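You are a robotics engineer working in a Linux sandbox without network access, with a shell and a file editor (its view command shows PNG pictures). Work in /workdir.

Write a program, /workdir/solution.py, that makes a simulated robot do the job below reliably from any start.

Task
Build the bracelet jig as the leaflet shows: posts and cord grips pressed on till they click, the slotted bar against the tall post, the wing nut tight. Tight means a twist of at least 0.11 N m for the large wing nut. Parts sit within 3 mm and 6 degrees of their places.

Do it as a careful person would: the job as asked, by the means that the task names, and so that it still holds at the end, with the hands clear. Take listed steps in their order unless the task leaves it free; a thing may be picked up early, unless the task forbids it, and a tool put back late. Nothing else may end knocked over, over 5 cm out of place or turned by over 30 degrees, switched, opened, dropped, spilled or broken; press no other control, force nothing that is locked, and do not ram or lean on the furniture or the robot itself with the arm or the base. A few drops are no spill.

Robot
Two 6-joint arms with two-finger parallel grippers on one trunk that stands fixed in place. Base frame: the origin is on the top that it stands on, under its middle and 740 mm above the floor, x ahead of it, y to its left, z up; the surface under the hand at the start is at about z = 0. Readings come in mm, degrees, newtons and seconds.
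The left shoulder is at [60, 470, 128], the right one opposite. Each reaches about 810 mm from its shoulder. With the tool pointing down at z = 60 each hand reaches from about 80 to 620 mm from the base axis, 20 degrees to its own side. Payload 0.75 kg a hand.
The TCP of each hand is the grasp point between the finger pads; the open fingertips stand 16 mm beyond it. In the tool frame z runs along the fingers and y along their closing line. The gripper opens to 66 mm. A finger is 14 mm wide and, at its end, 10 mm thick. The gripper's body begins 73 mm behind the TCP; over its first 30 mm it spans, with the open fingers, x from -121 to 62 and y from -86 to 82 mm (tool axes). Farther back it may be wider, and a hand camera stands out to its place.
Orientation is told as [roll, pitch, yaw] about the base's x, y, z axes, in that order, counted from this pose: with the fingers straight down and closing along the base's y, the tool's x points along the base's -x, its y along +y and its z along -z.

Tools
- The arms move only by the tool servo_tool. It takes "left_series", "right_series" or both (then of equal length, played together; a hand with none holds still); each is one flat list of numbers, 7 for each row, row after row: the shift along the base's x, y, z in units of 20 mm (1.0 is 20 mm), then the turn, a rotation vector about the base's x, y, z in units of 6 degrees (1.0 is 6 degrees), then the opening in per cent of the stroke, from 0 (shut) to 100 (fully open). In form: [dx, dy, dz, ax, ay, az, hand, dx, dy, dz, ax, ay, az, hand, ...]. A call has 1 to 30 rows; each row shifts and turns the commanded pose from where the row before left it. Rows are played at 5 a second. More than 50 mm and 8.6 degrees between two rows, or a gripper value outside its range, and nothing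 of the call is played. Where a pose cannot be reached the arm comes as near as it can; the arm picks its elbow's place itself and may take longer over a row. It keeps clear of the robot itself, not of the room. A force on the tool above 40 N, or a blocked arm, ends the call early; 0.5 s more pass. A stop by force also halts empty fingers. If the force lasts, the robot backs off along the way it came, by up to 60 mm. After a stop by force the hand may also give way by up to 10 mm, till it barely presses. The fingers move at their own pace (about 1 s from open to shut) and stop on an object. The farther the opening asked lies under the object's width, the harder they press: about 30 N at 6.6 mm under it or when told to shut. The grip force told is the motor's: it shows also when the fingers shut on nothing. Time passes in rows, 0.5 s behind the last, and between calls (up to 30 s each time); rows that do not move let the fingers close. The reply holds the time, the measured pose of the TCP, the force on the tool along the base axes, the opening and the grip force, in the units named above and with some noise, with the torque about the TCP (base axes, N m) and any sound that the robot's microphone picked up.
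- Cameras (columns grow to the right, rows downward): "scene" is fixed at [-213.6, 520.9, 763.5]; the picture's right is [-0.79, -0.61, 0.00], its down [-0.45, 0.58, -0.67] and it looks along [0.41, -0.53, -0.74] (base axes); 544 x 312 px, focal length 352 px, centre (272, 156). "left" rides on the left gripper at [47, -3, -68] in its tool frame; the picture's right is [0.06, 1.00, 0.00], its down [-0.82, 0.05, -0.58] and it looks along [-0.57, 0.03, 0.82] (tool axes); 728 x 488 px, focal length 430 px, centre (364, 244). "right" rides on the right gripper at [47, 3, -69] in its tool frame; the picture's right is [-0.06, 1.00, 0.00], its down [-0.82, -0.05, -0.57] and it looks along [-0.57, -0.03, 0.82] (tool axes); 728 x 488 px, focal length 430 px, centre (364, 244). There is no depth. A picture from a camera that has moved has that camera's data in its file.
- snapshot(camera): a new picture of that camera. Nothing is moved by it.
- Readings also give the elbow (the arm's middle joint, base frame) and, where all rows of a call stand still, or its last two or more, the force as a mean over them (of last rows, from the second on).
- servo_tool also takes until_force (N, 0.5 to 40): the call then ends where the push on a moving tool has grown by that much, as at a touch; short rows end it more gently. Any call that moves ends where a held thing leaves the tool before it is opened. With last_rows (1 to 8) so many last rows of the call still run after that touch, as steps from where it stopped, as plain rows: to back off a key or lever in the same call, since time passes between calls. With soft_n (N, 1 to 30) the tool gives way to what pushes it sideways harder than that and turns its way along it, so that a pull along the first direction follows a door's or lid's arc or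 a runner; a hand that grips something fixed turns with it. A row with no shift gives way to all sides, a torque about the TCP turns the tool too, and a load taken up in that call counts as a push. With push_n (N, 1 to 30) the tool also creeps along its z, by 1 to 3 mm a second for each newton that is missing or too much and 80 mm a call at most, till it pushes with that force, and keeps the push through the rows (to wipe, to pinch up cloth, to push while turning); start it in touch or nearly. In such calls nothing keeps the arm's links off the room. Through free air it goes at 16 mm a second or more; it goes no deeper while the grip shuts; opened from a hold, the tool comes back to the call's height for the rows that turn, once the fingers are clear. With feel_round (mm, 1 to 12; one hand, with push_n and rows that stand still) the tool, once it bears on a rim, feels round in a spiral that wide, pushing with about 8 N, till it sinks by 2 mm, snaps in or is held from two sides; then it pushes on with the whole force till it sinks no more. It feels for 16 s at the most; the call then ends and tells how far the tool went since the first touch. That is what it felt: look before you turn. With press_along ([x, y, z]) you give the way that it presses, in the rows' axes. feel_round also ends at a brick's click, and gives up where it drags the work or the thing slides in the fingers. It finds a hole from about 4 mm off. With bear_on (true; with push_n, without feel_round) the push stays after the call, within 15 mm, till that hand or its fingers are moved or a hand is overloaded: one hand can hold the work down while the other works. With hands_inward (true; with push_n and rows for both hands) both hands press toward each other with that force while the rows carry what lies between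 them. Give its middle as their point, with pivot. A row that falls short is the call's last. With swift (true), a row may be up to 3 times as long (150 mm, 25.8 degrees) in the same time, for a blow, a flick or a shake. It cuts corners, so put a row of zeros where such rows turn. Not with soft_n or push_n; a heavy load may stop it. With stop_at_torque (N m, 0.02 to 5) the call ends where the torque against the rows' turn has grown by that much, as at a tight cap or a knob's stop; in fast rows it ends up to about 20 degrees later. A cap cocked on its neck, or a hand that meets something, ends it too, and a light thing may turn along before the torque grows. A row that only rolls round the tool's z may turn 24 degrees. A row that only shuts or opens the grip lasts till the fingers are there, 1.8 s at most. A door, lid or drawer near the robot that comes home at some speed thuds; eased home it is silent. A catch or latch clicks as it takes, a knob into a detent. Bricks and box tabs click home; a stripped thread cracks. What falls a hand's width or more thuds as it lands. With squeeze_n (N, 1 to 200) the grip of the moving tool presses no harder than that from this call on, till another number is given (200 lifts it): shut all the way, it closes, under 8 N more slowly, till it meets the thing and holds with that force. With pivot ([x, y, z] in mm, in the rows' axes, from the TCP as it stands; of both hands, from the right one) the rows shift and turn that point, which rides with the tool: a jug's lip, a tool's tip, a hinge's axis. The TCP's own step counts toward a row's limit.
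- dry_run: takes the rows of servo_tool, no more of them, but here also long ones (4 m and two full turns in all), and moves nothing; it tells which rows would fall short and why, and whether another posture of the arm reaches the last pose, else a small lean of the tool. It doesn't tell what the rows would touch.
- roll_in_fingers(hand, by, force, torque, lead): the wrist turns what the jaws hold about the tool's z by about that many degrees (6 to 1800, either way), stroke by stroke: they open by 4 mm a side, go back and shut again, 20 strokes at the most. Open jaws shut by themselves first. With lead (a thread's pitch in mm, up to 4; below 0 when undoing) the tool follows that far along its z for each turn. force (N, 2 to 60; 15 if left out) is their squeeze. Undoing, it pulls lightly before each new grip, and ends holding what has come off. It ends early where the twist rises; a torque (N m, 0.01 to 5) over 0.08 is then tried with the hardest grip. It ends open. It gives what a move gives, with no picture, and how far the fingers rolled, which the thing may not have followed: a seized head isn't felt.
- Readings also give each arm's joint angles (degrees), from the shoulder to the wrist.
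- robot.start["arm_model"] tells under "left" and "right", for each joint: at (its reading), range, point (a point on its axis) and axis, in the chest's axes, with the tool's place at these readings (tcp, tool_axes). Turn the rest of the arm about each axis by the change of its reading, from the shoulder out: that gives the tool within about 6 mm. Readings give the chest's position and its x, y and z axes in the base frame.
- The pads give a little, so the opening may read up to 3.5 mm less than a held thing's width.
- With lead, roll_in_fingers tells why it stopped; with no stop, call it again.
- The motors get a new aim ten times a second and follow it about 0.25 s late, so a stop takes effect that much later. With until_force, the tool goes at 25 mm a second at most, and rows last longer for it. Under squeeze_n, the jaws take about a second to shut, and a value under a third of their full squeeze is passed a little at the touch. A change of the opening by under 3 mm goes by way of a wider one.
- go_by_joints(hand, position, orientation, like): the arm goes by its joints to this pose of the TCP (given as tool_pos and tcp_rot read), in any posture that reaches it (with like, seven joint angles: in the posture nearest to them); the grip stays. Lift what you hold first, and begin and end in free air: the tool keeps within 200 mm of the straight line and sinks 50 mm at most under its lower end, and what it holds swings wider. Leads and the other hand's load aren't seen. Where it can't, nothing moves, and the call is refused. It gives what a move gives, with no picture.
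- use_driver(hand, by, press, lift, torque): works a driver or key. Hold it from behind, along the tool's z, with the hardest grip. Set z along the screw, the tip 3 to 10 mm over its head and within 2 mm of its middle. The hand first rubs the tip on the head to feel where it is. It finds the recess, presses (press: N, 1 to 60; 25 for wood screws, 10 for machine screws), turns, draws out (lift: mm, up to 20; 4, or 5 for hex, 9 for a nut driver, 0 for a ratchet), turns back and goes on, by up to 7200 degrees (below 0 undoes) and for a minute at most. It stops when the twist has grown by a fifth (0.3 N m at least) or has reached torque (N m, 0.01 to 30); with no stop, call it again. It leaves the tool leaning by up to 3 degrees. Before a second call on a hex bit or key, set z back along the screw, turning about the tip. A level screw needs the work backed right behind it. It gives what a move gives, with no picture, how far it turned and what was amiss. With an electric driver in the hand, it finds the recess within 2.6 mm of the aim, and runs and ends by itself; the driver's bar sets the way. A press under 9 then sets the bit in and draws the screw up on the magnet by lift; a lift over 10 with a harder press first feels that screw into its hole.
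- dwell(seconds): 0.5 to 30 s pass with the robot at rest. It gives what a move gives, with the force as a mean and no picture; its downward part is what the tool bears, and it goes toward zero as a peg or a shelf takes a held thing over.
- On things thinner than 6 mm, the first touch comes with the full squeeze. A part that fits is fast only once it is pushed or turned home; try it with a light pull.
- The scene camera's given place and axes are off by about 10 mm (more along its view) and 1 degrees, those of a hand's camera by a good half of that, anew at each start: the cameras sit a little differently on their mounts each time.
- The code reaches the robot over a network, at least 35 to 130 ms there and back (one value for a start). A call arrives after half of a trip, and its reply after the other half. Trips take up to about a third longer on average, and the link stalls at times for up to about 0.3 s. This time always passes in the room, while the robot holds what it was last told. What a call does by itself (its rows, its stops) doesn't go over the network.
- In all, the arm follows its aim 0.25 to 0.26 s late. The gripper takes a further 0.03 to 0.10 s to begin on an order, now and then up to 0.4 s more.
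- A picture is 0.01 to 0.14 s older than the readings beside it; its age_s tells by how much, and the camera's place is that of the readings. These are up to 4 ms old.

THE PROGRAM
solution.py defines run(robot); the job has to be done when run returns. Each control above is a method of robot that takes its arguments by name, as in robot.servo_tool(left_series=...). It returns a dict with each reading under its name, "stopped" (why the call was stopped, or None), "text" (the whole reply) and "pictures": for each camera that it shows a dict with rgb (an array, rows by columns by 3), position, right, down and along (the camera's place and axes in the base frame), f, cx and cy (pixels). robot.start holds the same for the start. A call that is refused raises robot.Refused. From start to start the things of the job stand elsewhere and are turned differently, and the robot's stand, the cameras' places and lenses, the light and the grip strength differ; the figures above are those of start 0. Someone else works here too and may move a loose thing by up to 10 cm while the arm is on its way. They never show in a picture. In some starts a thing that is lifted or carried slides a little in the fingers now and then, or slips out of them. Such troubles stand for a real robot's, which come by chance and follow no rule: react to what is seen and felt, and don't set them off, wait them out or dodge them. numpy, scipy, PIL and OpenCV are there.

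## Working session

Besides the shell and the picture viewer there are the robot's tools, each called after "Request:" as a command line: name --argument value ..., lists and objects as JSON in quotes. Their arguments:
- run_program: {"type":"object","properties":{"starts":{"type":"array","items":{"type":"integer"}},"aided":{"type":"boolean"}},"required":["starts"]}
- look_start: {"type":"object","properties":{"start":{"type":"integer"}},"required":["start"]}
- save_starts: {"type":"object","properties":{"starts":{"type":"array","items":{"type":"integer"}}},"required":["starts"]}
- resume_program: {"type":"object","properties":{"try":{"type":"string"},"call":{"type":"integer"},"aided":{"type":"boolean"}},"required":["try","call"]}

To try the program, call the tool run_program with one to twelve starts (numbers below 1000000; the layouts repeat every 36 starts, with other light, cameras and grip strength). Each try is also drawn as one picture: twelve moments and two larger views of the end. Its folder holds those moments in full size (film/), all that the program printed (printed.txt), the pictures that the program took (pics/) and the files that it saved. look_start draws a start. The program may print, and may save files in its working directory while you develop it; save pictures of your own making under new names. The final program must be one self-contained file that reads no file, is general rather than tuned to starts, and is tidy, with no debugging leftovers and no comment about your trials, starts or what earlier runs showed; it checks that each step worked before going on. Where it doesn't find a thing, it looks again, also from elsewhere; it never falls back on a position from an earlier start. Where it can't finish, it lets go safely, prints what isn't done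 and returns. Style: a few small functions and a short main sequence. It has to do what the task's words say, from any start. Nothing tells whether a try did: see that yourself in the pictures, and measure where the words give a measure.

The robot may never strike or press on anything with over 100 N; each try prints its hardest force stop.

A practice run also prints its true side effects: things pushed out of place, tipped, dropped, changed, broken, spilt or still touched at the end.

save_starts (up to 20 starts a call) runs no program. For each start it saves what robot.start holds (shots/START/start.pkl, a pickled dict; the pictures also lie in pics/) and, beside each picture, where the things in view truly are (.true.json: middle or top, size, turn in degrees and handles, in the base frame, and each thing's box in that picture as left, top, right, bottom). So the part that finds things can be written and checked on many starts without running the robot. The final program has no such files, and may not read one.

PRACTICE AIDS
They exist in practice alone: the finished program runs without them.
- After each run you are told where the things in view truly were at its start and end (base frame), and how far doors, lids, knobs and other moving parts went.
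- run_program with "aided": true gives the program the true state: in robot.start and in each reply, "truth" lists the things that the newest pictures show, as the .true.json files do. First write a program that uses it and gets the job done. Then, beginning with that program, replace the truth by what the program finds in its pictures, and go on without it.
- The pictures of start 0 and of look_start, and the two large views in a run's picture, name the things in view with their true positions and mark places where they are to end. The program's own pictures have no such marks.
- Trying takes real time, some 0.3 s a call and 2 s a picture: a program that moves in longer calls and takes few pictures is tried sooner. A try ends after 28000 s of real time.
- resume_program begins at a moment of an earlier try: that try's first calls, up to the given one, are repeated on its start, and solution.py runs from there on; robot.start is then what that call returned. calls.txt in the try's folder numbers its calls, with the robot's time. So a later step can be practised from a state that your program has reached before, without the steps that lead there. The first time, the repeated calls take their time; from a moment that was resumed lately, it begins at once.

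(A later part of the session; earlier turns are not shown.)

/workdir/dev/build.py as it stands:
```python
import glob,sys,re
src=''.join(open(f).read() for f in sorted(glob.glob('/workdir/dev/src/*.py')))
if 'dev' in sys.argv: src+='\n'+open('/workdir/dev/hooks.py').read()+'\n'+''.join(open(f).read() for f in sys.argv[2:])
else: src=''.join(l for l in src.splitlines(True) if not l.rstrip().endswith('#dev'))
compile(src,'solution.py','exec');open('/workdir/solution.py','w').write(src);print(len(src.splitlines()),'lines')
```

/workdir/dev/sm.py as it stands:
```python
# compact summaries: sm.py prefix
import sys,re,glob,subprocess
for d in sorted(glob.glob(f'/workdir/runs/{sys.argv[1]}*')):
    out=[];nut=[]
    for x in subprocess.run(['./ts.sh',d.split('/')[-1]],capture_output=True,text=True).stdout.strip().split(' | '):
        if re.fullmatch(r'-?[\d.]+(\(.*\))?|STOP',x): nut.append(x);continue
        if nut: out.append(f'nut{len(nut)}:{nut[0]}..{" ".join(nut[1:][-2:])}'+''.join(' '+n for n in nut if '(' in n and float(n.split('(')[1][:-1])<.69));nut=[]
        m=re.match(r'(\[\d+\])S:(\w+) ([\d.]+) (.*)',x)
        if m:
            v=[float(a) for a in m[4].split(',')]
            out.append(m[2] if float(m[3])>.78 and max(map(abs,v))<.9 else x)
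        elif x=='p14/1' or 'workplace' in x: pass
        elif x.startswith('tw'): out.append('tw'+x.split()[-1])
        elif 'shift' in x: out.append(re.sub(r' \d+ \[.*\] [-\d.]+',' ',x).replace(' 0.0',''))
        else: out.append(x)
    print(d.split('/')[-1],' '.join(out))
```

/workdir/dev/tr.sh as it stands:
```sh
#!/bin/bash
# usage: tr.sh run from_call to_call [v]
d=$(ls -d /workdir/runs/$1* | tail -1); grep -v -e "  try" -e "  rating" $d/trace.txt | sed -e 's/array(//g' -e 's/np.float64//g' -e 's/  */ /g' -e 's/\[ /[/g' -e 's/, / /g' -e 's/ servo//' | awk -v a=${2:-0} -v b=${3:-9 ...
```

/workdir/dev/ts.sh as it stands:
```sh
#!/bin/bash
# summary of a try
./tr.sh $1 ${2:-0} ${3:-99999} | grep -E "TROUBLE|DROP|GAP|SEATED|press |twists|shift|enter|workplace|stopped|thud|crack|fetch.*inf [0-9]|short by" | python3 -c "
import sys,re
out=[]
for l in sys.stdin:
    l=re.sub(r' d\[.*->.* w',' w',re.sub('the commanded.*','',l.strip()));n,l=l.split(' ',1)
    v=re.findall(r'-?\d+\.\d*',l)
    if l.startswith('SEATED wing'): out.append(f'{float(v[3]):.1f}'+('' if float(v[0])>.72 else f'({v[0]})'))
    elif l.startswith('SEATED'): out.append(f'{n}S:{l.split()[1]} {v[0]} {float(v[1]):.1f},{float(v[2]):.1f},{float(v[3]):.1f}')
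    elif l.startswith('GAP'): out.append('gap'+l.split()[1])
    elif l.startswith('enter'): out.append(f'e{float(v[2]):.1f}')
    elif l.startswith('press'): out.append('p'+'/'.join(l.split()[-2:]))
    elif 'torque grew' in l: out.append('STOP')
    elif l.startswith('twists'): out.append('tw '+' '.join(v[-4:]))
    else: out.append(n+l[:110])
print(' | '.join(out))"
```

```bash
cd /workdir/dev; W=220 ./tr.sh 064_start183 25 135 | head -120
```

```text
[26] travel right [145. -35. 240.] 18
[28] fingers right 0.99 [9.58 -1.12 -4.84 0.2 -0.48 -0.47]
[28] found bar [149.45 42.9 -0. 86.02 0.02] 0.97
[28] found base [85.45 -50.06 0. -89.7 0.02] 0.93
[28] found rest [224.06 -140.22 -0.01 85.54 0.01] 0.97
[28] found red grip [117.33 225.2 -0.01 108.09 0.01] 0.94
[28] found green grip [30.24 -276.35 -0.01 15.21 0.01] 0.95
[28] found tall post [126.92 -306.86 0. 108.64 0.01] 0.94
[28] found short post [18.39 184.45 0. 24.83 0.01] 0.81
[28] found washer [225.54 -112.62 15.7 79.12 0. ] 0.94
[28] leaflet 435.61 -172.81 -94.32
[28] found wing nut [267.2 -248.43 -0. 116.86 0. ] 0.91
[28] CHECKPOINT [-0.7 0.4 -0.3 3.3 1.8 -0.7 -0.1 0.1 -0.1 0.2 -0.5 -0. ] [0.7 0. -0.3 -1.3 1.2 -2.3 -0.1 -0.2 -0.1 -0.2 -0.5 -0.1]
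[28] workplace inf 21.46 146
[28] shift base 56 [260. 60. 0.] -105.0 0.0
[28] option base right 26 42 170.0 170.02
[28] travel right [86.42 -84.96 94.41] 18
[31] look base ([0.94 0.68]) [0.62 0.21 0.83 0.38 -0.13 0.06]))
[31] truth ruledjigba:[90,-50,27]y-90t0z[0,54]
[33] look base ([0.95 0.7 ]) [0.03 -0.16 -0.19 0.36 -0.07 -0.01]))
[33] truth ruledjigba:[90,-50,27]y-90t0z[0,54]
[39] grip 41.0 [-0.28 0.17 -1.16 0.08 0.55 0.03]
[41] held base [0.89 0.89 0.89] [0.48 -0.04 0.19 0.09 -0.32 -0.02]
[41] look None None
[41] truth ruledjigba:[90,-52,50]y-90t0z[22,78]
[41] travel right [253.99 37.39 56.24] 18
 #42 r n15 d[169.8 108.8 -8.3] -> [160.7 -3.8 74.8] [1.2 -9.6 79.4] F[1.6 11.0 -1.9] Tz0.01 w0.0 stopped in row 8 (right hand): the held thing left the tool; the commanded pose is now the measured one
[42] TROUBLE the right arm was stopped: stopped in row 8 (right hand): the held thing left the tool; the commanded pose is now the measured one
[47] travel right [260. -470. 240.] 18
[49] travel left [200. 65. 240.] 18
[52] travel left [200. 340. 240.] 18
[54] travel left [115. 300. 240.] 18
[56] travel left [145. 205. 240.] 18
[59] travel left [145. 35. 240.] 18
[61] travel left [260. 470. 240.] 18
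[64] travel right [200. -65. 240.] 18
[66] travel right [200. -340. 240.] 18
[68] travel right [115. -300. 240.] 18
[70] travel right [145. -205. 240.] 18
[73] travel right [145. -35. 240.] 18
[75] found base [95.97 -45.66 0. -85.61 0. ] 0.92
[75] CHECKPOINT [-0.8 0.4 -0.4 3.4 1.8 -0.8 -0.1 0.1 -0.1 0.2 -0.5 -0. ] [0.7 0.1 -0.4 -1.3 1.3 -2.3 -0.1 -0.3 -0. -0.2 -0.5 -0.1]
[75] workplace inf 22.18 149
[75] shift base 22 [260. 60. 0.] -105.0 0.0
[75] option base left 22 42 180.0 180.0
[75] travel right [260. -470. 240.] 18
[78] travel left [98.11 -73.58 95. ] 18
[81] look base ([0.27 0.65]) [-38.77 -10.81 0.09 0.05 0.05 -0.01]))
[81] truth ruledjigba:[83,36,27]y-86t0z[0,54]
[81] TROUBLE the base is not where it was
[86] travel left [200. 65. 240.] 18
[89] travel left [200. 340. 240.] 18
[91] travel left [115. 300. 240.] 18
[93] travel left [145. 205. 240.] 18
[96] travel left [145. 35. 240.] 18
[98] travel left [260. 470. 240.] 18
[101] travel right [200. -65. 240.] 18
[103] travel right [200. -340. 240.] 18
[105] travel right [115. -300. 240.] 18
[107] travel right [145. -205. 240.] 18
[110] travel right [145. -35. 240.] 18
[112] found base [78.76 36.5 0. -85.46 0. ] 0.91
[112] CHECKPOINT [-0.9 0.4 -0.3 3.4 1.7 -0.8 -0.1 0.2 -0.1 0.3 -0.5 -0. ] [0.7 0.1 -0.5 -1.3 1.3 -2.3 -0. -0.3 -0. -0.3 -0.5 -0.1]
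[112] workplace inf 25.16 141
[112] shift base 10 [260. 60. 0.] -105.0 0.0
[112] option base left 10 42 160.0 160.0
[112] travel right [260. -470. 240.] 18
[115] travel left [74.97 84.18 91.5 ] 18
[118] look base ([0.94 0.63]) [-0.01 -0.3  0.76 -0.1  0.21 0.03]))
[118] truth ruledjigba:[83,36,27]y-86t0z[0,54]
[122] look base ([0.94 0.66]) [0.01 0.1  -0.23 -0.21 -0.01 -0.1 ]))
[122] truth ruledjigba:[83,36,27]y-86t0z[0,54]
 #123 l n6 d[1. -10.8 -21.8] -> [76.6 60.4 37.8] [-2.6 -21.1 -82.3] F[0.5 7.4 1.6] Tz0.01 w58.1 left hand out of reach approached as far as the arm can: row 2 (row 2: the arm would meet the robot's body; short by 5.0 mm 
[123] TROUBLE the left arm was stopped: out of reach
 #126 l n7 d[-1.7 -0.9 51.2] -> [77.1 59.9 38.9] [-2.3 -20.7 -82.3] F[0.5 -0.9 -3.7] Tz-0.06 w66.1 left hand out of reach approached as far as the arm can: row 1 (row 1: the arm would meet the robot's body; short by 13.0
[129] travel left [200. 65. 240.] 18
[131] travel left [200. 340. 240.] 18
[133] travel left [115. 300. 240.] 18
[135] travel left [145. 205. 240.] 18
```

```bash
cd /workdir/dev; W=260 ./tr.sh 064_start189 345 362 v | head -60
```

```text
 #345 r n5 d[0. 0. 0.] -> [124.8 -100.6 63.7] [-0.1 -1.7 26.1] F[0.4 1.0 26.1] Tz0.19 w11.1 
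 #346 r n5 d[-0. 0. 0.] -> [124.8 -100.6 63.7] [0.0 -1.7 22.3] F[-0.7 -4.7 21.6] Tz0.22 w11.2 
 #347 r n5 d[-0. 0. 0.] -> [124.7 -100.6 63.6] [0.0 -1.7 19.2] F[0.3 -7.3 20.3] Tz0.22 w11.2 
 #348 r n5 d[0. 0. 0.] -> [124.6 -100.5 63.6] [0.2 -1.6 15.9] F[1.0 0.6 28.3] Tz0.25 w11.2 
 #349 r n5 d[0. 0. 0.] -> [124.5 -100.3 63.5] [0.3 -1.6 12.7] F[-0.3 0.7 28.5] Tz0.27 w11.3 
 #350 r n5 d[0. 0. 0.] -> [124.4 -100.2 63.5] [0.4 -1.7 9.2] F[1.4 0.5 27.1] Tz0.36 w11.4 
[350] twists [0. 0. 0.04 0.03 0.09 -0.01 -0.03 -0.02 0.01 0.09 0.07 0.09 0.23 0.17 0.19 0.22 0.22 0.25 0.27 0.36] 0.29
 #351 r n7 d[1.3 7.9 16.5] -> [124.1 -100.1 63.6] [0.4 -1.7 10.0] F[0.4 2.2 1.2] Tz0.11 w11.2 
 #352 r n5 d[0. 0. 0.] -> [123.7 -100.4 63.4] [0.4 -1.6 9.8] F[1.0 4.2 1.5] Tz0.03 w17.1 
 #353 r n9 d[0.2 1. 7. ] -> [123.9 -100.8 64.4] [0.3 -1.6 9.8] F[0.7 2.2 -5.2] Tz0.05 w17.1 
 #354 r n5 d[0. 0. 0.] -> [124.4 -99.5 67.1] [1.0 -1.9 9.8] F[1.0 6.8 -3.2] Tz0.02 w48.4 
 #355 r n5 d[0. 0. 0.] -> [124.3 -99.5 67.2] [1.0 -1.9 9.7] F[1.0 6.7 -3.4] Tz0.01 w48.4 
 #356 r n7 d[0.1 -0.2 46.6] -> [124.0 -101.5 109.2] [0.5 -1.7 9.7] F[0.6 0.6 -5.4] Tz0.01 w48.4 
[356] CHECKPOINT [-0.8 0.3 -0.6 1.4 -0. 0.6 -0.1 0.1 0.1 0.1 -0.5 0. ] [-0.8 0.1 -0.1 1.4 1.5 -1.5 -0.2 -0.1 -0. -0.2 -0.6 -0.1]
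[356] fetch short post 3.11
[356] option short post right 52 18 160.0 160.0
[356] travel right [53.58 106.81 97.5 ] 18
 #357 r n17 d[-76.6 212.2 -17.2] -> [46.8 114.4 100.5] [0.5 -21.8 57.4] F[1.0 -5.5 0.2] Tz0.01 w34.3 
[358] look short post ([0.94 1. ]) [0.75 -0.45 0.55 -0.25 0.04 0.15]))
[358] truth shortjigpo:[65,127,23]y-32t0z[0,47]
 #359 r n6 d[9.3 12.1 -34. ] -> [53.9 121.6 73.6] [0.2 -21.7 57.8] F[-0.3 -2.4 3.1] Tz-0.08 w34.3 right hand out of reach approached as far as the arm can: row 2 (row 2: the arm would meet the robot's body; short by 9.0 mm and 0.0 degrees)
[359] TROUBLE the right arm was stopped: out of reach
 #360 l n5 d[-0. 0. 0.] -> [256.9 468.8 244.0] [-1.2 0.8 1.5] F[0.3 -0.9 -0.2] Tz0.02 w65.9 
 #361 r n7 d[0. 0. 0.] -> [54.3 121.5 72.6] [0.2 -21.6 57.8] F[0.5 -3.5 2.5] Tz-0.06 w34.3 
 #362 r n5 d[0. 0. 0.] -> [54.3 121.6 72.3] [0.2 -21.6 57.8] F[-0.2 -7.0 1.4] Tz-0.06 w49.1 
```

```bash
cd /workdir/dev; python3 build.py dev x_few.py; cat x_few.py
```

```text
1748 lines

def attempt(task,world,times):
    last=collections.Counter()
    for _ in range(times+10):
        try: return task(world)
        except Exception as trouble:
            trace("TROUBLE", trouble if isinstance(trouble, Trouble) else __import__("traceback").format_exc());print(str(trouble)[:70])
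            world.troubled=1;checkpoint(world);del world.troubled
            last[len(world.done)]+=1+2*('not found' in str(trouble) or 'no way' in str(trouble))
            if last[len(world.done)]>3 or 'no way' in str(trouble) or not isinstance(trouble,Trouble): return
```

Request:
run_program --starts '[190,192,193,195,196,197,198]' --aided true

```text
start 190: the program ran to its end; ended at 1124 s after 454 calls; force stops 0; side effects: none; picture: runs/065_start190/film.png
truly, at the start (base frame, mm): ruled jig base middle [243.0, -13.0, 27.0], turned -1.0 degrees; slotted jig bar middle [204.0, 145.0, 12.0], turned -88.0 degrees; nylon washer middle [225.0, -134.0, 18.0], turned -68.0 degrees; tall jig post middle [117.0, -225.0, 29.0], turned 122.0 degrees; large wing nut middle [308.0, -196.0, 8.0], turned 71.0 degrees; short jig post middle [40.0, 188.0, 23.0], turned 82.0 degrees; cord grip middle [103.0, 266.0, 12.0], turned -48.0 degrees; cord grip middle [207.0, -305.0, 12.0], turned 116.0 degrees; jig leaflet middle [502.0, 138.0, 133.0], turned -96.0 degrees; hardware rest middle [235.0, -159.0, 8.0], turned -68.0 degrees
truly, at the end (base frame, mm): ruled jig base middle [233.0, -18.0, 27.0], turned -5.0 degrees; slotted jig bar middle [243.0, -19.0, 41.0], turned -5.0 degrees; nylon washer middle [276.0, -22.0, 42.0], turned 177.0 degrees; tall jig post middle [139.0, -11.0, 59.0], turned -5.0 degrees; large wing nut middle [275.0, -22.0, 52.0], turned -38.0 degrees; short jig post middle [329.0, -26.0, 65.0], turned -4.0 degrees; cord grip middle [139.0, -11.0, 90.0], turned -4.0 degrees; cord grip middle [329.0, -26.0, 90.0], turned -5.0 degrees; sealed paste pot middle [550.0, 550.0, 42.0], turned -90.0 degrees; masking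 tape roll middle [570.0, 450.0, 12.0], turned -90.0 degrees; hardware rest middle [235.0, -159.0, 8.0], turned -68.0 degrees; jig leaflet middle [502.0, 138.0, 133.0], turned -96.0 degrees
the washer is not on its seat
The jig is built.

start 192: the program ran to its end; ended at 1849 s after 694 calls; force stops 0; side effects: none; picture: runs/065_start192/film.png
truly, at the start (base frame, mm): ruled jig base middle [90.0, 50.0, 27.0], turned -90.0 degrees; slotted jig bar middle [227.0, 126.0, 12.0], turned 76.0 degrees; nylon washer middle [225.0, -98.0, 18.0], turned -78.0 degrees; tall jig post middle [145.0, -72.0, 29.0], turned -18.0 degrees; large wing nut middle [372.0, -111.0, 8.0], turned 106.0 degrees; short jig post middle [34.0, 107.0, 23.0], turned 154.0 degrees; cord grip middle [116.0, 333.0, 12.0], turned -163.0 degrees; cord grip middle [144.0, -240.0, 12.0], turned 122.0 degrees; hardware rest middle [230.0, -124.0, 8.0], turned -78.0 degrees; jig leaflet middle [445.0, 146.0, 133.0], turned -100.0 degrees
truly, at the end (base frame, mm): ruled jig base middle [102.0, 189.0, 27.0], turned -75.0 degrees; slotted jig bar middle [105.0, 180.0, 41.0], turned -75.0 degrees; nylon washer middle [113.0, 149.0, 42.0], turned 34.0 degrees; tall jig post middle [77.0, 281.0, 59.0], turned -75.0 degrees; large wing nut middle [113.0, 148.0, 52.0], turned -106.0 degrees; short jig post middle [127.0, 98.0, 65.0], turned 105.0 degrees; cord grip middle [77.0, 281.0, 90.0], turned 106.0 degrees; cord grip middle [127.0, 98.0, 90.0], turned -74.0 degrees; sealed paste pot middle [550.0, 550.0, 42.0], turned -90.0 degrees; masking tape roll middle [570.0, 450.0, 12.0], turned -90.0 degrees; jig leaflet middle [445.0, 146.0, 133.0], turned -100.0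 degrees; hardware rest middle [230.0, -124.0, 8.0], turned -78.0 degrees
the left arm was stopped: stopped in row 7 (left hand): the held thing
the base is not where it was
the left arm was stopped: stopped in row 8 (left hand): the held thing
The jig is built.

start 193: the program ran to its end; ended at 1243 s after 532 calls; force stops 0; side effects: none; picture: runs/065_start193/film.png
truly, at the start (base frame, mm): ruled jig base middle [90.0, -50.0, 27.0], turned -90.0 degrees; slotted jig bar middle [227.0, 57.0, 12.0], turned 94.0 degrees; nylon washer middle [198.0, -97.0, 18.0], turned -111.0 degrees; tall jig post middle [106.0, -241.0, 29.0], turned 66.0 degrees; short jig post middle [18.0, 142.0, 23.0], turned -62.0 degrees; cord grip middle [286.0, 266.0, 12.0], turned -22.0 degrees; cord grip middle [190.0, -352.0, 12.0], turned 110.0 degrees; jig leaflet middle [515.0, -8.0, 133.0], turned -93.0 degrees; hardware rest middle [188.0, -122.0, 8.0], turned -111.0 degrees; masking tape roll middle [570.0, 350.0, 12.0], turned -90.0 degrees; sealed paste pot middle [550.0, 450.0, 42.0], turned -90.0 degrees
truly, at the end (base frame, mm): ruled jig base middle [111.0, 157.0, 27.0], turned 73.0 degrees; slotted jig bar middle [113.0, 166.0, 41.0], turned 73.0 degrees; nylon washer middle [123.0, 197.0, 42.0], turned 110.0 degrees; tall jig post middle [83.0, 66.0, 59.0], turned 73.0 degrees; large wing nut middle [123.0, 198.0, 52.0], turned -140.0 degrees; short jig post middle [138.0, 248.0, 65.0], turned 72.0 degrees; cord grip middle [83.0, 66.0, 90.0], turned -107.0 degrees; cord grip middle [138.0, 248.0, 90.0], turned 72.0 degrees; sealed paste pot middle [550.0, 450.0, 42.0], turned -90.0 degrees; masking tape roll middle [570.0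, 350.0, 12.0], turned -90.0 degrees; hardware rest middle [188.0, -122.0, 8.0], turned -111.0 degrees
The jig is built.

start 195: the program ran to its end; ended at 1135 s after 494 calls; force stops 0; side effects: none; picture: runs/065_start195/film.png
truly, at the start (base frame, mm): ruled jig base middle [90.0, 50.0, 27.0], turned -90.0 degrees; slotted jig bar middle [262.0, 103.0, 12.0], turned -81.0 degrees; nylon washer middle [189.0, -69.0, 18.0], turned -55.0 degrees; tall jig post middle [100.0, -112.0, 29.0], turned 30.0 degrees; large wing nut middle [189.0, -176.0, 8.0], turned 20.0 degrees; short jig post middle [0.0, 118.0, 23.0], turned 91.0 degrees; cord grip middle [91.0, 321.0, 12.0], turned 150.0 degrees; cord grip middle [123.0, -245.0, 12.0], turned -45.0 degrees; jig leaflet middle [449.0, -57.0, 133.0], turned -85.0 degrees; hardware rest middle [204.0, -91.0, 8.0], turned -55.0 degrees; masking tape roll middle [570.0, 450.0, 12.0], turned -90.0 degrees; sealed paste pot middle [550.0, 550.0, 42.0], turned -90.0 degrees
truly, at the end (base frame, mm): ruled jig base middle [139.0, 96.0, 27.0], turned -62.0 degrees; slotted jig bar middle [142.0, 88.0, 41.0], turned -62.0 degrees; nylon washer middle [158.0, 59.0, 42.0], turned -51.0 degrees; tall jig post middle [94.0, 180.0, 59.0], turned 118.0 degrees; large wing nut middle [158.0, 59.0, 52.0], turned 75.0 degrees; short jig post middle [183.0, 12.0, 65.0], turned -61.0 degrees; cord grip middle [94.0, 180.0, 90.0], turned -62.0 degrees; cord grip middle [183.0, 12.0, 90.0], turned 118.0 degrees
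The jig is built.

start 196: the program ran to its end; ended at 1311 s after 575 calls; force stops 0; side effects: none; picture: runs/065_start196/film.png
truly, at the start (base frame, mm): ruled jig base middle [47.0, -192.0, 27.0], turned 102.0 degrees; slotted jig bar middle [283.0, 153.0, 12.0], turned 68.0 degrees; nylon washer middle [206.0, -171.0, 18.0], turned -62.0 degrees; tall jig post middle [90.0, 1.0, 29.0], turned -117.0 degrees; large wing nut middle [291.0, -161.0, 8.0], turned 89.0 degrees; short jig post middle [128.0, 199.0, 23.0], turned 54.0 degrees; cord grip middle [108.0, 264.0, 12.0], turned -36.0 degrees; cord grip middle [171.0, -302.0, 12.0], turned 80.0 degrees; sealed paste pot middle [550.0, 550.0, 42.0], turned -90.0 degrees; masking tape roll middle [570.0, 450.0, 12.0], turned -90.0 degrees; hardware rest middle [219.0, -195.0, 8.0], turned -62.0 degrees
truly, at the end (base frame, mm): ruled jig base middle [187.0, 28.0, 27.0], turned -24.0 degrees; slotted jig bar middle [196.0, 24.0, 41.0], turned -24.0 degrees; nylon washer middle [225.0, 11.0, 42.0], turned -94.0 degrees; tall jig post middle [101.0, 66.0, 59.0], turned -24.0 degrees; large wing nut middle [226.0, 11.0, 52.0], turned -164.0 degrees; short jig post middle [274.0, -10.0, 65.0], turned -23.0 degrees; cord grip middle [101.0, 66.0, 90.0], turned 156.0 degrees; cord grip middle [274.0, -10.0, 90.0], turned 157.0 degrees; sealed paste pot middle [550.0, 550.0, 42.0], turned -90.0 degrees; hardware rest middle [219.0, -195.0, 8.0], turned -62.0 degrees; masking tape roll middle [570.0, 450.0, 12.0], turned -90.0 degrees
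The jig is built.

start 197: the program ran to its end; ended at 1292 s after 545 calls; force stops 0; side effects: none; picture: runs/065_start197/film.png
truly, at the start (base frame, mm): ruled jig base middle [90.0, -50.0, 27.0], turned -90.0 degrees; slotted jig bar middle [296.0, -28.0, 12.0], turned -108.0 degrees; nylon washer middle [93.0, -219.0, 18.0], turned -72.0 degrees; tall jig post middle [7.0, -163.0, 29.0], turned -74.0 degrees; short jig post middle [72.0, 109.0, 23.0], turned -157.0 degrees; cord grip middle [208.0, 164.0, 12.0], turned -39.0 degrees; cord grip middle [254.0, -224.0, 12.0], turned 86.0 degrees; sealed paste pot middle [550.0, 450.0, 42.0], turned -90.0 degrees; masking tape roll middle [570.0, 350.0, 12.0], turned -90.0 degrees; jig leaflet middle [498.0, -151.0, 133.0], turned -92.0 degrees; hardware rest middle [101.0, -245.0, 8.0], turned -72.0 degrees
truly, at the end (base frame, mm): ruled jig base middle [160.0, 14.0, 27.0], turned 38.0 degrees; slotted jig bar middle [168.0, 19.0, 41.0], turned 37.0 degrees; nylon washer middle [193.0, 39.0, 42.0], turned -151.0 degrees; tall jig post middle [85.0, -45.0, 59.0], turned -142.0 degrees; large wing nut middle [193.0, 40.0, 52.0], turned -114.0 degrees; short jig post middle [236.0, 71.0, 65.0], turned -142.0 degrees; cord grip middle [85.0, -45.0, 90.0], turned 38.0 degrees; cord grip middle [236.0, 71.0, 90.0], turned -142.0 degrees; sealed paste pot middle [550.0, 450.0, 42.0], turned -90.0 degrees; hardware rest middle [101.0, -245.0, 8.0], turned -72.0 degrees; masking tape roll middle [570.0, 350.0, 12.0], turned -90.0 degrees; jig leaflet middle [498.0, -151.0, 133.0], turned -92.0 degrees
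The jig is built.

start 198: the program ran to its end; ended at 1263 s after 540 calls; force stops 0; side effects: none; picture: runs/065_start198/film.png
truly, at the start (base frame, mm): ruled jig base middle [90.0, 50.0, 27.0], turned -90.0 degrees; slotted jig bar middle [204.0, 149.0, 12.0], turned -80.0 degrees; nylon washer middle [180.0, -22.0, 18.0], turned -87.0 degrees; tall jig post middle [59.0, -94.0, 29.0], turned -93.0 degrees; large wing nut middle [334.0, -185.0, 8.0], turned -137.0 degrees; short jig post middle [9.0, 177.0, 23.0], turned 143.0 degrees; cord grip middle [158.0, 341.0, 12.0], turned 14.0 degrees; cord grip middle [95.0, -264.0, 12.0], turned -78.0 degrees; jig leaflet middle [424.0, 119.0, 133.0], turned -89.0 degrees; hardware rest middle [182.0, -49.0, 8.0], turned -87.0 degrees; masking tape roll middle [570.0, 450.0, 12.0], turned -90.0 degrees; sealed paste pot middle [550.0, 550.0, 42.0], turned -90.0 degrees
truly, at the end (base frame, mm): ruled jig base middle [262.0, -72.0, 27.0], turned -91.0 degrees; slotted jig bar middle [262.0, -81.0, 41.0], turned -91.0 degrees; nylon washer middle [262.0, -114.0, 42.0], turned 50.0 degrees; tall jig post middle [263.0, 23.0, 59.0], turned 89.0 degrees; large wing nut middle [262.0, -114.0, 52.0], turned 57.0 degrees; short jig post middle [261.0, -167.0, 65.0], turned 90.0 degrees; cord grip middle [263.0, 23.0, 90.0], turned -91.0 degrees; cord grip middle [261.0, -167.0, 90.0], turned 90.0 degrees; sealed paste pot middle [550.0, 550.0, 42.0], turned -90.0 degrees; jig leaflet middle [424.0, 119.0, 133.0], turned -89.0 degrees
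The jig is built.
```

```bash
cd /workdir/dev; python3 sm.py 065; W=220 ./tr.sh 065_start190 95 200 | grep -v travel | head -70
```

```text
065_start190 e4.5 tall gap0 bar e7.7 [108]S:washer 0.5 0.3,-0.6,0.1 [108]TROUBLE the washer is not on its seat [143]S:washer 0.91 1.0,-0.9,-0.6 e4.6 nut7:5.2..3.0 2.5 gap0 bar nut9:1.7..STOP -0.8 tw0.28 e3.5 [397]S:short 0.77 0.8,0.9,2.0 e4.8 red e4.1 green
065_start192 [29]shift base  e12.4 e8.7 tall #90l n30 w0.0 stopped in row 7 (left hand): the held thing left the tool;  [90]TROUBLE the left arm was stopped: stopped in row 7 (left hand): the held thing left the tool;  [125]S:bar 0.75 -0.1,-0.0,-10.4 [172]TROUBLE the base is not where it was #224l n30 w0.0 stopped in row 8 (left hand): the held thing left the tool;  [224]TROUBLE the left arm was stopped: stopped in row 8 (left hand): the held thing left the tool;  [259]S:bar 0.75 -0.1,-0.0,-10.3 gap0 bar e6.1 washer [350]shift wing nut  e6.1 nut10:6.1..3.3 2.5 gap0 bar nut6:2.1..STOP 0.1 tw0.29 e6.6 short e4.5 red e6.5 [687]S:green 0.73 -0.2,-0.3,0.7
065_start193 [28]shift base  e12.3 e12.4 e4.0 tall gap0 bar e9.7 washer [169]shift wing nut  e7.3 nut9:7.0..2.7 2.3 gap0 bar nut6:2.5..STOP 0.4 tw0.29 e7.3 short e3.7 red [474]shift green grip  e6.2 green
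065_start195 [28]shift base  e10.9 e8.5 tall gap0 bar e4.4 washer e6.1 nut6:5.8..2.7 2.4 gap0 bar nut10:2.3..STOP 0.4 tw0.31 e6.2 short e7.0 red e3.2 green
065_start196 [29]shift base  e7.6 tall gap0 bar e7.4 washer e5.8 nut7:5.3..2.8 2.2 gap0 bar nut10:2.4..STOP 0.1 tw0.13 nut3:0.0..STOP 0.1 tw0.15 nut1:0.3.. tw0.14 nut2:0.2..0.4 tw0.28 e1.6 short e3.4 red e1.4 green
065_start197 [29]shift base  e5.7 tall gap2 [113]S:bar 0.92 2.0,-0.1,-0.2 gap0 bar e5.3 [152]S:washer 0.89 -0.3,-0.3,-1.3 e7.7 nut6:6.4..3.1 2.5 gap5 [264]S:bar 0.94 4.8,0.1,0.3 gap0 bar nut10:1.9..-0.6 -0.3 tw0.13 nut3:-0.8..STOP -0.4 tw0.38 e6.7 short e2.8 red e0.6 green
065_start198 [28]shift base  e6.1 [80]S:tall 0.79 -0.2,-1.0,0.2 gap0 bar e8.8 washer e4.7 nut6:5.0..2.8 2.5 gap0 bar nut9:1.8..STOP -0.9 tw0.28 [393]shift short post  e6.6 short e4.6 red e3.6 green
[95] held washer [0.85 0.85 0.85] [0.01 0.21 -0.51 0.38 0.17 0.21]
[95] look base ([0.88 0.72]) [0.05 0.22 0.22 -0.52 0.77 -0.02]))
[95] truth ruledjigba:[237,-13,27]y0t0z[0,54] nylonwasher:[276,-13,79]y-176t1z[77,81]
[95] miss [-2.34 -0.4 17.51 0.29 0.02 0.14]
[101] held washer [0.83 0.83 0.84] [0. -0.17 0.28 -0.52 -0.28 -0.23]
[101] look base ([0.88 0.68]) [-0.37 -0.05 0.37 -0.43 0.76 0.11]))
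[101] truth ruledjigba:[237,-13,27]y0t0z[0,54] nylonwasher:[278,-14,60]y-176t1z[58,62]
[101] miss [-0.33 -1.68 -1.48 -0.66 -0.35 -0.28]
[104] held washer [0.86 0.86 0.87] [0. 0.06 -0.09 0.19 -0.1 -0.29]
[104] look base ([0.88 0.71]) [-0.16 -0.27 0.29 -0.39 0.61 0.14]))
[104] truth ruledjigba:[237,-13,27]y0t0z[0,54] nylonwasher:[278,-13,60]y-177t1z[58,62]
[104] miss [-0.29 -0.59 -1.21 -0.17 -0.6 -0.61]
[105] enter washer [0.08 -0.95 7.71]
[108] look base ([0.85 0.76]) [0.04 -0.19 0.02 -0.12 0.72 -0.31]))
[108] truth ruledjigba:[237,-13,27]y0t0z[0,54]
[108] SEATED washer 0.5 [0.32 -0.62 0.08 -0.21 0.18 0.36]
[108] TROUBLE the washer is not on its seat
[108] CHECKPOINT [-0.4 0.5 -0.7 0.4 0.2 4.7 -0. -0.1 -0. 0.1 -0.5 0.2] [-0.3 0.3 0.1 -1.2 0.9 6.4 0. 0.5 -0. 0. -0.5 0.3]
[143] look base ([0.81 0.64]) [-0.35 0.6  0.02 0.27 0.31 -0.09]))
[143] truth ruledjigba:[237,-13,27]y0t0z[0,54]
[143] SEATED washer 0.91 [1. -0.92 -0.56 -0.08 0.44 0.02]
[143] CHECKPOINT [-0.4 0.5 -0.8 0.5 0.2 4.7 -0. -0.1 -0. 0.1 -0.5 0.2] [-0.3 0.3 0.1 -1.2 1. 6.4 0.1 0.4 -0.1 -0. -0.6 0.3]
[143] CHECKPOINT [-0.4 0.5 -0.8 0.5 0.2 4.7 -0. -0.1 -0. 0.1 -0.5 0.2] [-0.3 0.3 0.1 -1.2 1. 6.4 0.1 0.4 -0.1 -0. -0.6 0.3]
[143] fetch wing nut 1.1
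[143] option wing nut right 18 33 180.0 180.0
[146] look wing nut ([0.8  0.88]) [-1.37 -1.37 -0.47 -0.08 -0.05 -0.12]))
[146] truth largewingn:[308,-196,8]y71t0z[0,16]
[148] look wing nut ([0.74 0.9 ]) [0.19 0.36 -0.97 -0.09 -0.05 0.01]))
[148] truth largewingn:[308,-196,8]y71t0z[0,16]
[152] grip 32.1 [-0.63 -1.17 -0.4 0.33 -0.04 0.17]
[154] held wing nut [0.88 0.89 0.52] [0.09 0.73 -1.64 -0.68 -0.54 -0.16]
[154] look None None
[154] truth largewingn:[309,-195,33]y71t0z[25,41]
[156] held wing nut [0.88 0.88 0.88] [-0.04 -0.18 0.32 0.73 0.04 -0.03]
[156] look base ([0.84 0.78]) [-0.14 -1.09 0.51 -0.54 0.97 0.19]))
[156] truth ruledjigba:[237,-13,27]y0t0z[0,54] largewingn:[277,-12,86]y0t1z[78,94]
[156] miss [-1.53 0.42 17.98 0.89 -0.56 0.25]
[159] held wing nut [0.83 0.83 0.84] [0.02 -0.02 -0.13 -0.56 -0.04 -0.01]
[159] look base ([0.84 0.75]) [-0.06 -0.59 0.36 -0.46 0.9  0.21]))
[159] truth ruledjigba:[237,-13,27]y0t0z[0,54] largewingn:[278,-13,69]y0t0z[60,77]
[159] miss [-0.37 -0.24 0.57 -0.56 -0.16 -0.19]
[160] enter wing nut [0.2 -0.08 4.57]
 #163 r n16 d[0. 0. 0.] {'stop_at_torque': 0.1} -> [276.1 -8.8 69.6] [-0.3 1.2 6.5] F[-0.4 -3.2 11.7] Tz0.08 w31.8 
[169] look base ([0.77 0.63]) [-0.4  -1.48 0.68 -0.49 0.86 0.05]))
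[169] truth ruledjigba:[237,-14,27]y-1t0z[0,54]
[169] SEATED wing nut 0.83 [0.05 -0.36 5.24 -0.49 -0.64 90.74]
[173] hub 11.2 [0.86 0.39 0.13 -0.12 0.11 -0.12]
 #175 r n27 d[-0. 0. -0.] {'stop_at_torque': 0.08} -> [274.2 -9.7 71.8] [-1.0 0.7 -85.5] F[3.7 5.0 17.9] Tz0.01 w11.3 
[181] look base ([0.83 0.64]) [-0.49 -0.52 0.07 -0.48 0.64 -0.08]))
[181] truth ruledjigba:[237,-14,27]y-1t0z[0,54]
[181] SEATED wing nut 0.83 [0.02 -0.42 5. -0.3 -0.59 89.17]
[185] hub 10.8 [-0.06 0.29 -0.69 0.08 0.25 -0.17]
 #187 r n27 d[0. -0. 0.] {'stop_at_torque': 0.08} -> [273.6 -10.0 72.3] [-0.8 0.4 -85.2] F[0.4 0.8 17.9] Tz0.03 w10.9 
[193] look base ([0.86 0.64]) [-0.64 0.11 -0.24 -0.33 0.44 -0.08]))
[193] truth ruledjigba:[236,-14,27]y-1t0z[0,54]
[193] SEATED wing nut 0.85 [0.07 -0.39 4.61 0.38 -0.26 -90.72]
[197] hub 11.1 [0.62 -0.51 0.71 0.13 0.15 0.16]
 #199 r n27 d[0. -0. 0.] {'stop_at_torque': 0.08} -> [274.0 -10.2 70.4] [-0.9 0.5 -85.0] F[-2.0 -2.5 15.3] Tz0.03 w11.2 
```

```bash
cd /workdir/dev; W=220 ./tr.sh 065_start192 80 275 | grep -v -e "travel.*240" | head -70
```

```text
[81] look base ([0.94 0.77]) [-1.6  -0.56 0.39 0.11 0.2  -0.59]))
[81] truth ruledjigba:[100,161,27]y-75t0z[0,54]
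[81] SEATED tall post 0.93 [0.11 -0.21 -0.06 -0.25 -0.11 -0.04]
[81] CHECKPOINT [0.3 -0.4 -0.2 -4.1 -3.1 -0.8 -0.4 0. 0. 0.1 -0.4 -0. ] [0.4 0.6 -0.4 -3.7 0.3 -3.9 -0.1 0. -0.1 -0.2 -0.5 -0.2]
[81] fetch bar 2.08
[81] option bar left 12 42 180.0 179.97
[81] travel left [232.35 109.27 83.49] 18
[83] look bar ([0.96 0.71]) [0.48 0.01 0.78 0.49 0.13 0.15]))
[83] truth slottedjig:[227,126,12]y76t0z[0,23]
[85] look bar ([0.96 0.73]) [0.54 0.11 0.65 -0.46 0.04 0.04]))
[85] truth slottedjig:[227,126,12]y76t0z[0,23]
[87] grip 41.1 [0.42 0.48 1.34 0.04 -0.1 -0.02]
[89] held bar [0.93 0.93 0.93] [0.58 -0.03 0.1 -0.58 0.07 0.01]
[89] look None None
[89] truth slottedjig:[227,126,36]y76t0z[24,47]
[89] travel left [157.03 163.16 95.33] 18
 #90 l n30 d[-63.9 48.5 96.5] -> [235.6 126.9 137.8] [-0.1 -5.0 71.7] F[-2.7 4.5 0.7] Tz0.0 w0.0 stopped in row 7 (left hand): the held thing left the tool; the commanded pose is now the measured one
[90] TROUBLE the left arm was stopped: stopped in row 7 (left hand): the held thing left the tool; the commanded pose is now the measured one
[90] CHECKPOINT [0.2 -0.2 -0.4 -4. -3. -0.7 -0.1 0. 0.1 0.2 -0.5 -0. ] [0.4 0.6 -0.3 -3.7 0.3 -3.9 -0.1 0. -0.1 -0.2 -0.5 -0.2]
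[123] travel left [107.4 156.8 93.67] 18
[125] look base ([0.93 0.67]) [-0.54 0.49 0.23 0.22 0.16 0.08]))
[125] truth ruledjigba:[100,161,27]y-75t0z[0,54]
[125] SEATED bar 0.75 [-0.13 -0.04 -10.36 -0.33 0.22 0.01]
[150] found bar [235.6 109.87 0. 83.15 0. ] 0.92
[150] CHECKPOINT [0.2 -0.3 -0.4 -4. -3. -0.7 -0.2 0.1 0. 0.1 -0.5 -0. ] [0.5 0.6 -0.3 -3.8 0.2 -3.9 -0.2 -0.1 -0.1 -0.2 -0.5 -0.2]
[150] workplace 25.42 29.87 195
[150] fetch bar 2.14
[150] option bar left 11 42 170.0 170.0
[153] travel left [232.96 87.96 82.88] 18
[156] look bar ([0.96 0.7 ]) [-0.02 0.36 0.87 -0.4  0.08 0.15]))
[156] truth slottedjig:[227,118,12]y84t0z[0,23]
[158] look bar ([0.96 0.68]) [0.41 -0.17 0.18 -0.35 -0.03 0.06]))
[158] truth slottedjig:[227,118,12]y84t0z[0,23]
[161] grip 40.7 [-0.47 0.34 0.3 -0.21 -0.2 0.18]
[163] held bar [0.92 0.92 0.92] [0.47 -0.02 -0.19 -0.29 -0.07 -0.06]
[163] look None None
[163] truth slottedjig:[227,117,36]y84t0z[24,48]
[163] travel left [157.4 164.21 97.13] 18
[166] held bar [0.52 0.94 0.93] [-0.25 0.2 -5.76 0.76 4. 0.12]
[166] look base ([0.9  0.38]) [0.32 0.17 -0.  -0.  0.06 -0. ]))
[166] truth ruledjigba:[100,161,27]y-75t0z[0,54] slottedjig:[151,161,87]y-75t3z[71,104]
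[166] miss [-0.87 49.08 18.13 0.55 3.21 0.15]
[172] held bar [0.91 0.91 0.91] [-0.32 -0.05 0.05 -0.27 -0.03 -0.01]
[172] look base ([0.24 0.13]) [29.54 0.61 0.05 -0.1  0.04 13.61]))
[172] truth ruledjigba:[100,161,27]y-75t0z[0,54] slottedjig:[103,149,68]y-75t0z[57,80]
[172] TROUBLE the base is not where it was
[172] CHECKPOINT [0.3 -0.3 -0.4 -4. -3. -0.7 -0.1 0.1 0.1 0.1 -0.5 -0. ] [0.3 0.5 -0.3 -3.7 0.2 -3.9 -0.1 -0. -0.1 -0.2 -0.5 -0.2]
[173] travel left [234.13 98. 53.84] 18
[211] found base [107.41 155.29 0. -75.9 0. ] 0.95
[211] CHECKPOINT [0.3 -0.2 -0.4 -4. -3. -0.7 -0.1 0.1 0. 0.2 -0.5 -0. ] [0.4 0.5 -0.1 -3.8 0.1 -3.9 -0.3 -0.1 -0.2 -0.3 -0.5 -0.2]
[211] workplace 25.93 29.86 187
[211] fetch bar 2.9
[211] option bar left 12 42 180.0 179.98
[214] travel left [233.09 101.64 83.5 ] 18
[217] look bar ([0.95 0.71]) [0.01 0.15 1.12 -0.29 0.03 -0.02]))
[217] truth slottedjig:[226,119,12]y84t0z[0,23]
[219] look bar ([0.96 0.74]) [0.63 -0.23 0.34 -0.46 -0.01 0.13]))
[219] truth slottedjig:[226,119,12]y84t0z[0,23]
[221] grip 41.0 [0.52 0.01 0.68 0.06 -0.22 0.19]
[223] held bar [0.92 0.92 0.92] [0.68 0.01 -0.29 -0.52 -0.08 -0.03]
[223] look None None
[223] truth slottedjig:[226,120,35]y84t0z[23,47]
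[223] travel left [156.75 163.59 96.32] 18
 #224 l n30 d[-62.5 51.3 96.8] -> [236.3 119.6 140.6] [-1.0 -4.5 77.5] F[-1.5 1.8 -0.2] Tz0.04 w0.0 stopped in row 8 (left hand): the held thing left the tool; the commanded pose is now the measured one
[224] TROUBLE the left arm was stopped: stopped in row 8 (left hand): the held thing left the tool; the commanded pose is now the measured one
[224] CHECKPOINT [0.3 -0.1 -0.5 -4. -3. -0.7 -0. 0. 0.1 0.1 -0.6 -0. ] [0.3 0.5 -0.2 -3.7 0.2 -3.9 -0.2 -0. -0.1 -0.2 -0.5 -0.2]
[257] travel left [107.44 156.69 93.68] 18
[259] look base ([0.93 0.66]) [-0.71 0.63 0.22 0.28 0.16 0.05]))
[259] truth ruledjigba:[100,161,27]y-75t0z[0,54]
[259] SEATED bar 0.75 [-0.12 -0.04 -10.34 -0.3 0.23 0.01]
```

Request:
run_program --starts '[199,200,206,207,208,210,211]' --aided true

```text
start 199: the program ran to its end; ended at 1072 s after 464 calls; force stops 0; side effects: none; picture: runs/066_start199/film.png
truly, at the start (base frame, mm): ruled jig base middle [116.0, -48.0, 27.0], turned 104.0 degrees; slotted jig bar middle [273.0, -30.0, 12.0], turned 24.0 degrees; nylon washer middle [275.0, -215.0, 18.0], turned -94.0 degrees; tall jig post middle [76.0, -266.0, 29.0], turned 155.0 degrees; large wing nut middle [166.0, -206.0, 8.0], turned 9.0 degrees; short jig post middle [8.0, 168.0, 23.0], turned 169.0 degrees; cord grip middle [122.0, 332.0, 12.0], turned 104.0 degrees; cord grip middle [177.0, -264.0, 12.0], turned 74.0 degrees; jig leaflet middle [505.0, -78.0, 133.0], turned -95.0 degrees; hardware rest middle [273.0, -242.0, 8.0], turned -94.0 degrees; masking tape roll middle [570.0, 350.0, 12.0], turned -90.0 degrees
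truly, at the end (base frame, mm): ruled jig base middle [151.0, 3.0, 27.0], turned 44.0 degrees; slotted jig bar middle [157.0, 10.0, 41.0], turned 45.0 degrees; nylon washer middle [181.0, 32.0, 42.0], turned -72.0 degrees; tall jig post middle [83.0, -63.0, 59.0], turned 45.0 degrees; large wing nut middle [181.0, 33.0, 52.0], turned 96.0 degrees; short jig post middle [218.0, 70.0, 65.0], turned -135.0 degrees; cord grip middle [83.0, -63.0, 90.0], turned -135.0 degrees; cord grip middle [218.0, 70.0, 90.0], turned -135.0 degrees; hardware rest middle [273.0, -242.0, 8.0], turned -94.0 degrees; sealed paste pot middle [550.0, 450.0, 42.0], turned -90.0 degrees; masking tape roll middle [570.0, 350.0, 12.0], turned -90.0 degrees
The jig is built.

start 200: the program ran to its end; ended at 1275 s after 520 calls; force stops 0; side effects: none; picture: runs/066_start200/film.png
truly, at the start (base frame, mm): ruled jig base middle [90.0, 50.0, 27.0], turned -90.0 degrees; slotted jig bar middle [241.0, 102.0, 12.0], turned -135.0 degrees; nylon washer middle [155.0, -118.0, 18.0], turned -111.0 degrees; tall jig post middle [54.0, -123.0, 29.0], turned 96.0 degrees; large wing nut middle [338.0, -197.0, 8.0], turned 7.0 degrees; short jig post middle [83.0, 316.0, 23.0], turned 57.0 degrees; cord grip middle [252.0, 278.0, 12.0], turned -3.0 degrees; cord grip middle [49.0, -223.0, 12.0], turned 89.0 degrees; jig leaflet middle [499.0, 59.0, 133.0], turned -93.0 degrees; hardware rest middle [145.0, -143.0, 8.0], turned -111.0 degrees; masking tape roll middle [570.0, 450.0, 12.0], turned -90.0 degrees
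truly, at the end (base frame, mm): ruled jig base middle [230.0, -36.0, 27.0], turned -4.0 degrees; slotted jig bar middle [239.0, -36.0, 41.0], turned -4.0 degrees; nylon washer middle [272.0, -39.0, 42.0], turned -165.0 degrees; tall jig post middle [135.0, -29.0, 59.0], turned 176.0 degrees; large wing nut middle [272.0, -39.0, 52.0], turned -62.0 degrees; short jig post middle [324.0, -42.0, 65.0], turned 176.0 degrees; cord grip middle [135.0, -29.0, 90.0], turned 176.0 degrees; cord grip middle [324.0, -42.0, 90.0], turned -4.0 degrees; sealed paste pot middle [550.0, 550.0, 42.0], turned -90.0 degrees; masking tape roll middle [570.0, 450.0, 12.0], turned -90.0 degrees; hardware rest middle [146.0, -143.0, 8.0], turned -111.0 degrees
the wing nut is not where it was
The jig is built.

start 206: the program ran to its end; ended at 1223 s after 512 calls; force stops 0; side effects: none; picture: runs/066_start206/film.png
truly, at the start (base frame, mm): ruled jig base middle [90.0, 50.0, 27.0], turned -90.0 degrees; slotted jig bar middle [236.0, 118.0, 12.0], turned -126.0 degrees; nylon washer middle [235.0, -39.0, 18.0], turned -104.0 degrees; tall jig post middle [30.0, -130.0, 29.0], turned 75.0 degrees; large wing nut middle [280.0, -148.0, 8.0], turned 169.0 degrees; short jig post middle [70.0, 242.0, 23.0], turned -29.0 degrees; cord grip middle [224.0, 256.0, 12.0], turned 51.0 degrees; cord grip middle [172.0, -290.0, 12.0], turned -9.0 degrees; jig leaflet middle [470.0, 104.0, 133.0], turned -90.0 degrees; hardware rest middle [228.0, -65.0, 8.0], turned -104.0 degrees
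truly, at the end (base frame, mm): ruled jig base middle [133.0, -90.0, 27.0], turned -111.0 degrees; slotted jig bar middle [130.0, -98.0, 41.0], turned -111.0 degrees; nylon washer middle [117.0, -128.0, 42.0], turned -37.0 degrees; tall jig post middle [167.0, -1.0, 59.0], turned -111.0 degrees; large wing nut middle [117.0, -129.0, 52.0], turned 44.0 degrees; short jig post middle [99.0, -178.0, 65.0], turned 68.0 degrees; cord grip middle [167.0, -1.0, 90.0], turned -111.0 degrees; cord grip middle [99.0, -178.0, 90.0], turned -112.0 degrees; jig leaflet middle [470.0, 104.0, 133.0], turned -90.0 degrees
The jig is built.

start 207: the program ran to its end; ended at 1667 s after 661 calls; force stops 0; side effects: none; picture: runs/066_start207/film.png
truly, at the start (base frame, mm): ruled jig base middle [135.0, -73.0, 27.0], turned -90.0 degrees; slotted jig bar middle [236.0, 136.0, 12.0], turned 97.0 degrees; nylon washer middle [274.0, -10.0, 18.0], turned -97.0 degrees; tall jig post middle [44.0, -143.0, 29.0], turned 121.0 degrees; large wing nut middle [290.0, -230.0, 8.0], turned 16.0 degrees; short jig post middle [-16.0, 217.0, 23.0], turned -84.0 degrees; cord grip middle [118.0, 210.0, 12.0], turned 170.0 degrees; cord grip middle [213.0, -379.0, 12.0], turned -122.0 degrees; jig leaflet middle [450.0, 100.0, 133.0], turned -87.0 degrees; hardware rest middle [271.0, -37.0, 8.0], turned -97.0 degrees
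truly, at the end (base frame, mm): ruled jig base middle [125.0, 38.0, 27.0], turned -48.0 degrees; slotted jig bar middle [131.0, 31.0, 41.0], turned -48.0 degrees; nylon washer middle [153.0, 7.0, 42.0], turned -157.0 degrees; tall jig post middle [62.0, 109.0, 59.0], turned 132.0 degrees; large wing nut middle [153.0, 7.0, 52.0], turned -148.0 degrees; short jig post middle [188.0, -33.0, 65.0], turned 132.0 degrees; cord grip middle [62.0, 109.0, 90.0], turned 132.0 degrees; cord grip middle [188.0, -33.0, 90.0], turned 131.0 degrees; jig leaflet middle [450.0, 100.0, 133.0], turned -87.0 degrees
the left arm was stopped: stopped in row 8 (left hand): the held thing
the left arm was stopped: stopped in row 6 (left hand): the held thing
The jig is built.

start 208: the program ran to its end; ended at 574 s after 168 calls; force stops 0; side effects: none; picture: runs/066_start208/film.png
truly, at the start (base frame, mm): ruled jig base middle [90.0, 0.0, 27.0], turned -90.0 degrees; slotted jig bar middle [245.0, 44.0, 12.0], turned -152.0 degrees; nylon washer middle [223.0, -115.0, 18.0], turned -94.0 degrees; tall jig post middle [-1.0, -142.0, 29.0], turned -90.0 degrees; large wing nut middle [290.0, -222.0, 8.0], turned 162.0 degrees; short jig post middle [48.0, 147.0, 23.0], turned -10.0 degrees; cord grip middle [119.0, 275.0, 12.0], turned -150.0 degrees; cord grip middle [25.0, -226.0, 12.0], turned 30.0 degrees; jig leaflet middle [498.0, 73.0, 133.0], turned -83.0 degrees; hardware rest middle [221.0, -142.0, 8.0], turned -94.0 degrees; masking tape roll middle [570.0, 400.0, 12.0], turned -90.0 degrees
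truly, at the end (base frame, mm): ruled jig base middle [66.0, 21.0, 20.0], turned -85.0 degrees; slotted jig bar middle [245.0, 44.0, 12.0], turned -152.0 degrees; nylon washer middle [223.0, -115.0, 18.0], turned -94.0 degrees; tall jig post middle [-1.0, -142.0, 29.0], turned -90.0 degrees; large wing nut middle [290.0, -222.0, 8.0], turned 162.0 degrees; short jig post middle [48.0, 147.0, 23.0], turned -10.0 degrees; cord grip middle [119.0, 275.0, 12.0], turned -150.0 degrees; cord grip middle [25.0, -226.0, 12.0], turned 30.0 degrees; masking tape roll middle [570.0, 400.0, 12.0], turned -90.0 degrees; hardware rest middle [221.0, -142.0, 8.0], turned -94.0 degrees
the base is not where it was
the right arm was stopped: stopped in row 10 (right hand): the held th
not found: base
Not done: tall post, bar, washer, wing nut, short post, red grip, green grip

start 210: the program ran to its end; ended at 1017 s after 435 calls; force stops 0; side effects: none; picture: runs/066_start210/film.png
truly, at the start (base frame, mm): ruled jig base middle [90.0, -50.0, 27.0], turned -90.0 degrees; slotted jig bar middle [230.0, -41.0, 12.0], turned 87.0 degrees; nylon washer middle [187.0, -262.0, 18.0], turned -58.0 degrees; tall jig post middle [123.0, -195.0, 29.0], turned -18.0 degrees; large wing nut middle [309.0, -203.0, 8.0], turned 156.0 degrees; short jig post middle [113.0, 88.0, 23.0], turned 89.0 degrees; cord grip middle [143.0, 275.0, 12.0], turned -133.0 degrees; cord grip middle [2.0, -332.0, 12.0], turned -139.0 degrees; jig leaflet middle [475.0, 39.0, 133.0], turned -88.0 degrees; hardware rest middle [201.0, -285.0, 8.0], turned -58.0 degrees
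truly, at the end (base frame, mm): ruled jig base middle [308.0, -37.0, 27.0], turned -91.0 degrees; slotted jig bar middle [309.0, -46.0, 41.0], turned -91.0 degrees; nylon washer middle [307.0, -79.0, 42.0], turned 61.0 degrees; tall jig post middle [311.0, 58.0, 59.0], turned 89.0 degrees; short jig post middle [307.0, -132.0, 65.0], turned 89.0 degrees; cord grip middle [311.0, 58.0, 90.0], turned 89.0 degrees; cord grip middle [307.0, -132.0, 90.0], turned -91.0 degrees; hardware rest middle [201.0, -285.0, 8.0], turned -58.0 degrees; sealed paste pot middle [550.0, 450.0, 42.0], turned -90.0 degrees
The jig is built.

start 211: the program ran to its end; ended at 1359 s after 572 calls; force stops 0; side effects: none; picture: runs/066_start211/film.png
truly, at the start (base frame, mm): ruled jig base middle [129.0, -40.0, 27.0], turned -99.0 degrees; slotted jig bar middle [285.0, 77.0, 12.0], turned -81.0 degrees; nylon washer middle [244.0, -243.0, 18.0], turned -62.0 degrees; tall jig post middle [26.0, -200.0, 29.0], turned -131.0 degrees; large wing nut middle [40.0, -113.0, 8.0], turned 123.0 degrees; short jig post middle [77.0, 161.0, 23.0], turned 96.0 degrees; cord grip middle [168.0, 275.0, 12.0], turned -65.0 degrees; cord grip middle [76.0, -341.0, 12.0], turned 150.0 degrees; jig leaflet middle [504.0, 72.0, 133.0], turned -94.0 degrees; hardware rest middle [257.0, -267.0, 8.0], turned -62.0 degrees
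truly, at the end (base frame, mm): ruled jig base middle [148.0, -17.0, 27.0], turned -49.0 degrees; slotted jig bar middle [154.0, -24.0, 41.0], turned -48.0 degrees; nylon washer middle [175.0, -48.0, 42.0], turned 131.0 degrees; tall jig post middle [85.0, 54.0, 59.0], turned -48.0 degrees; large wing nut middle [176.0, -48.0, 52.0], turned -79.0 degrees; short jig post middle [211.0, -88.0, 65.0], turned 132.0 degrees; cord grip middle [85.0, 54.0, 90.0], turned -49.0 degrees; cord grip middle [211.0, -88.0, 90.0], turned -48.0 degrees; hardware rest middle [257.0, -267.0, 8.0], turned -62.0 degrees; sealed paste pot middle [550.0, 450.0, 42.0], turned -90.0 degrees
the base is not where it was
The jig is built.
```

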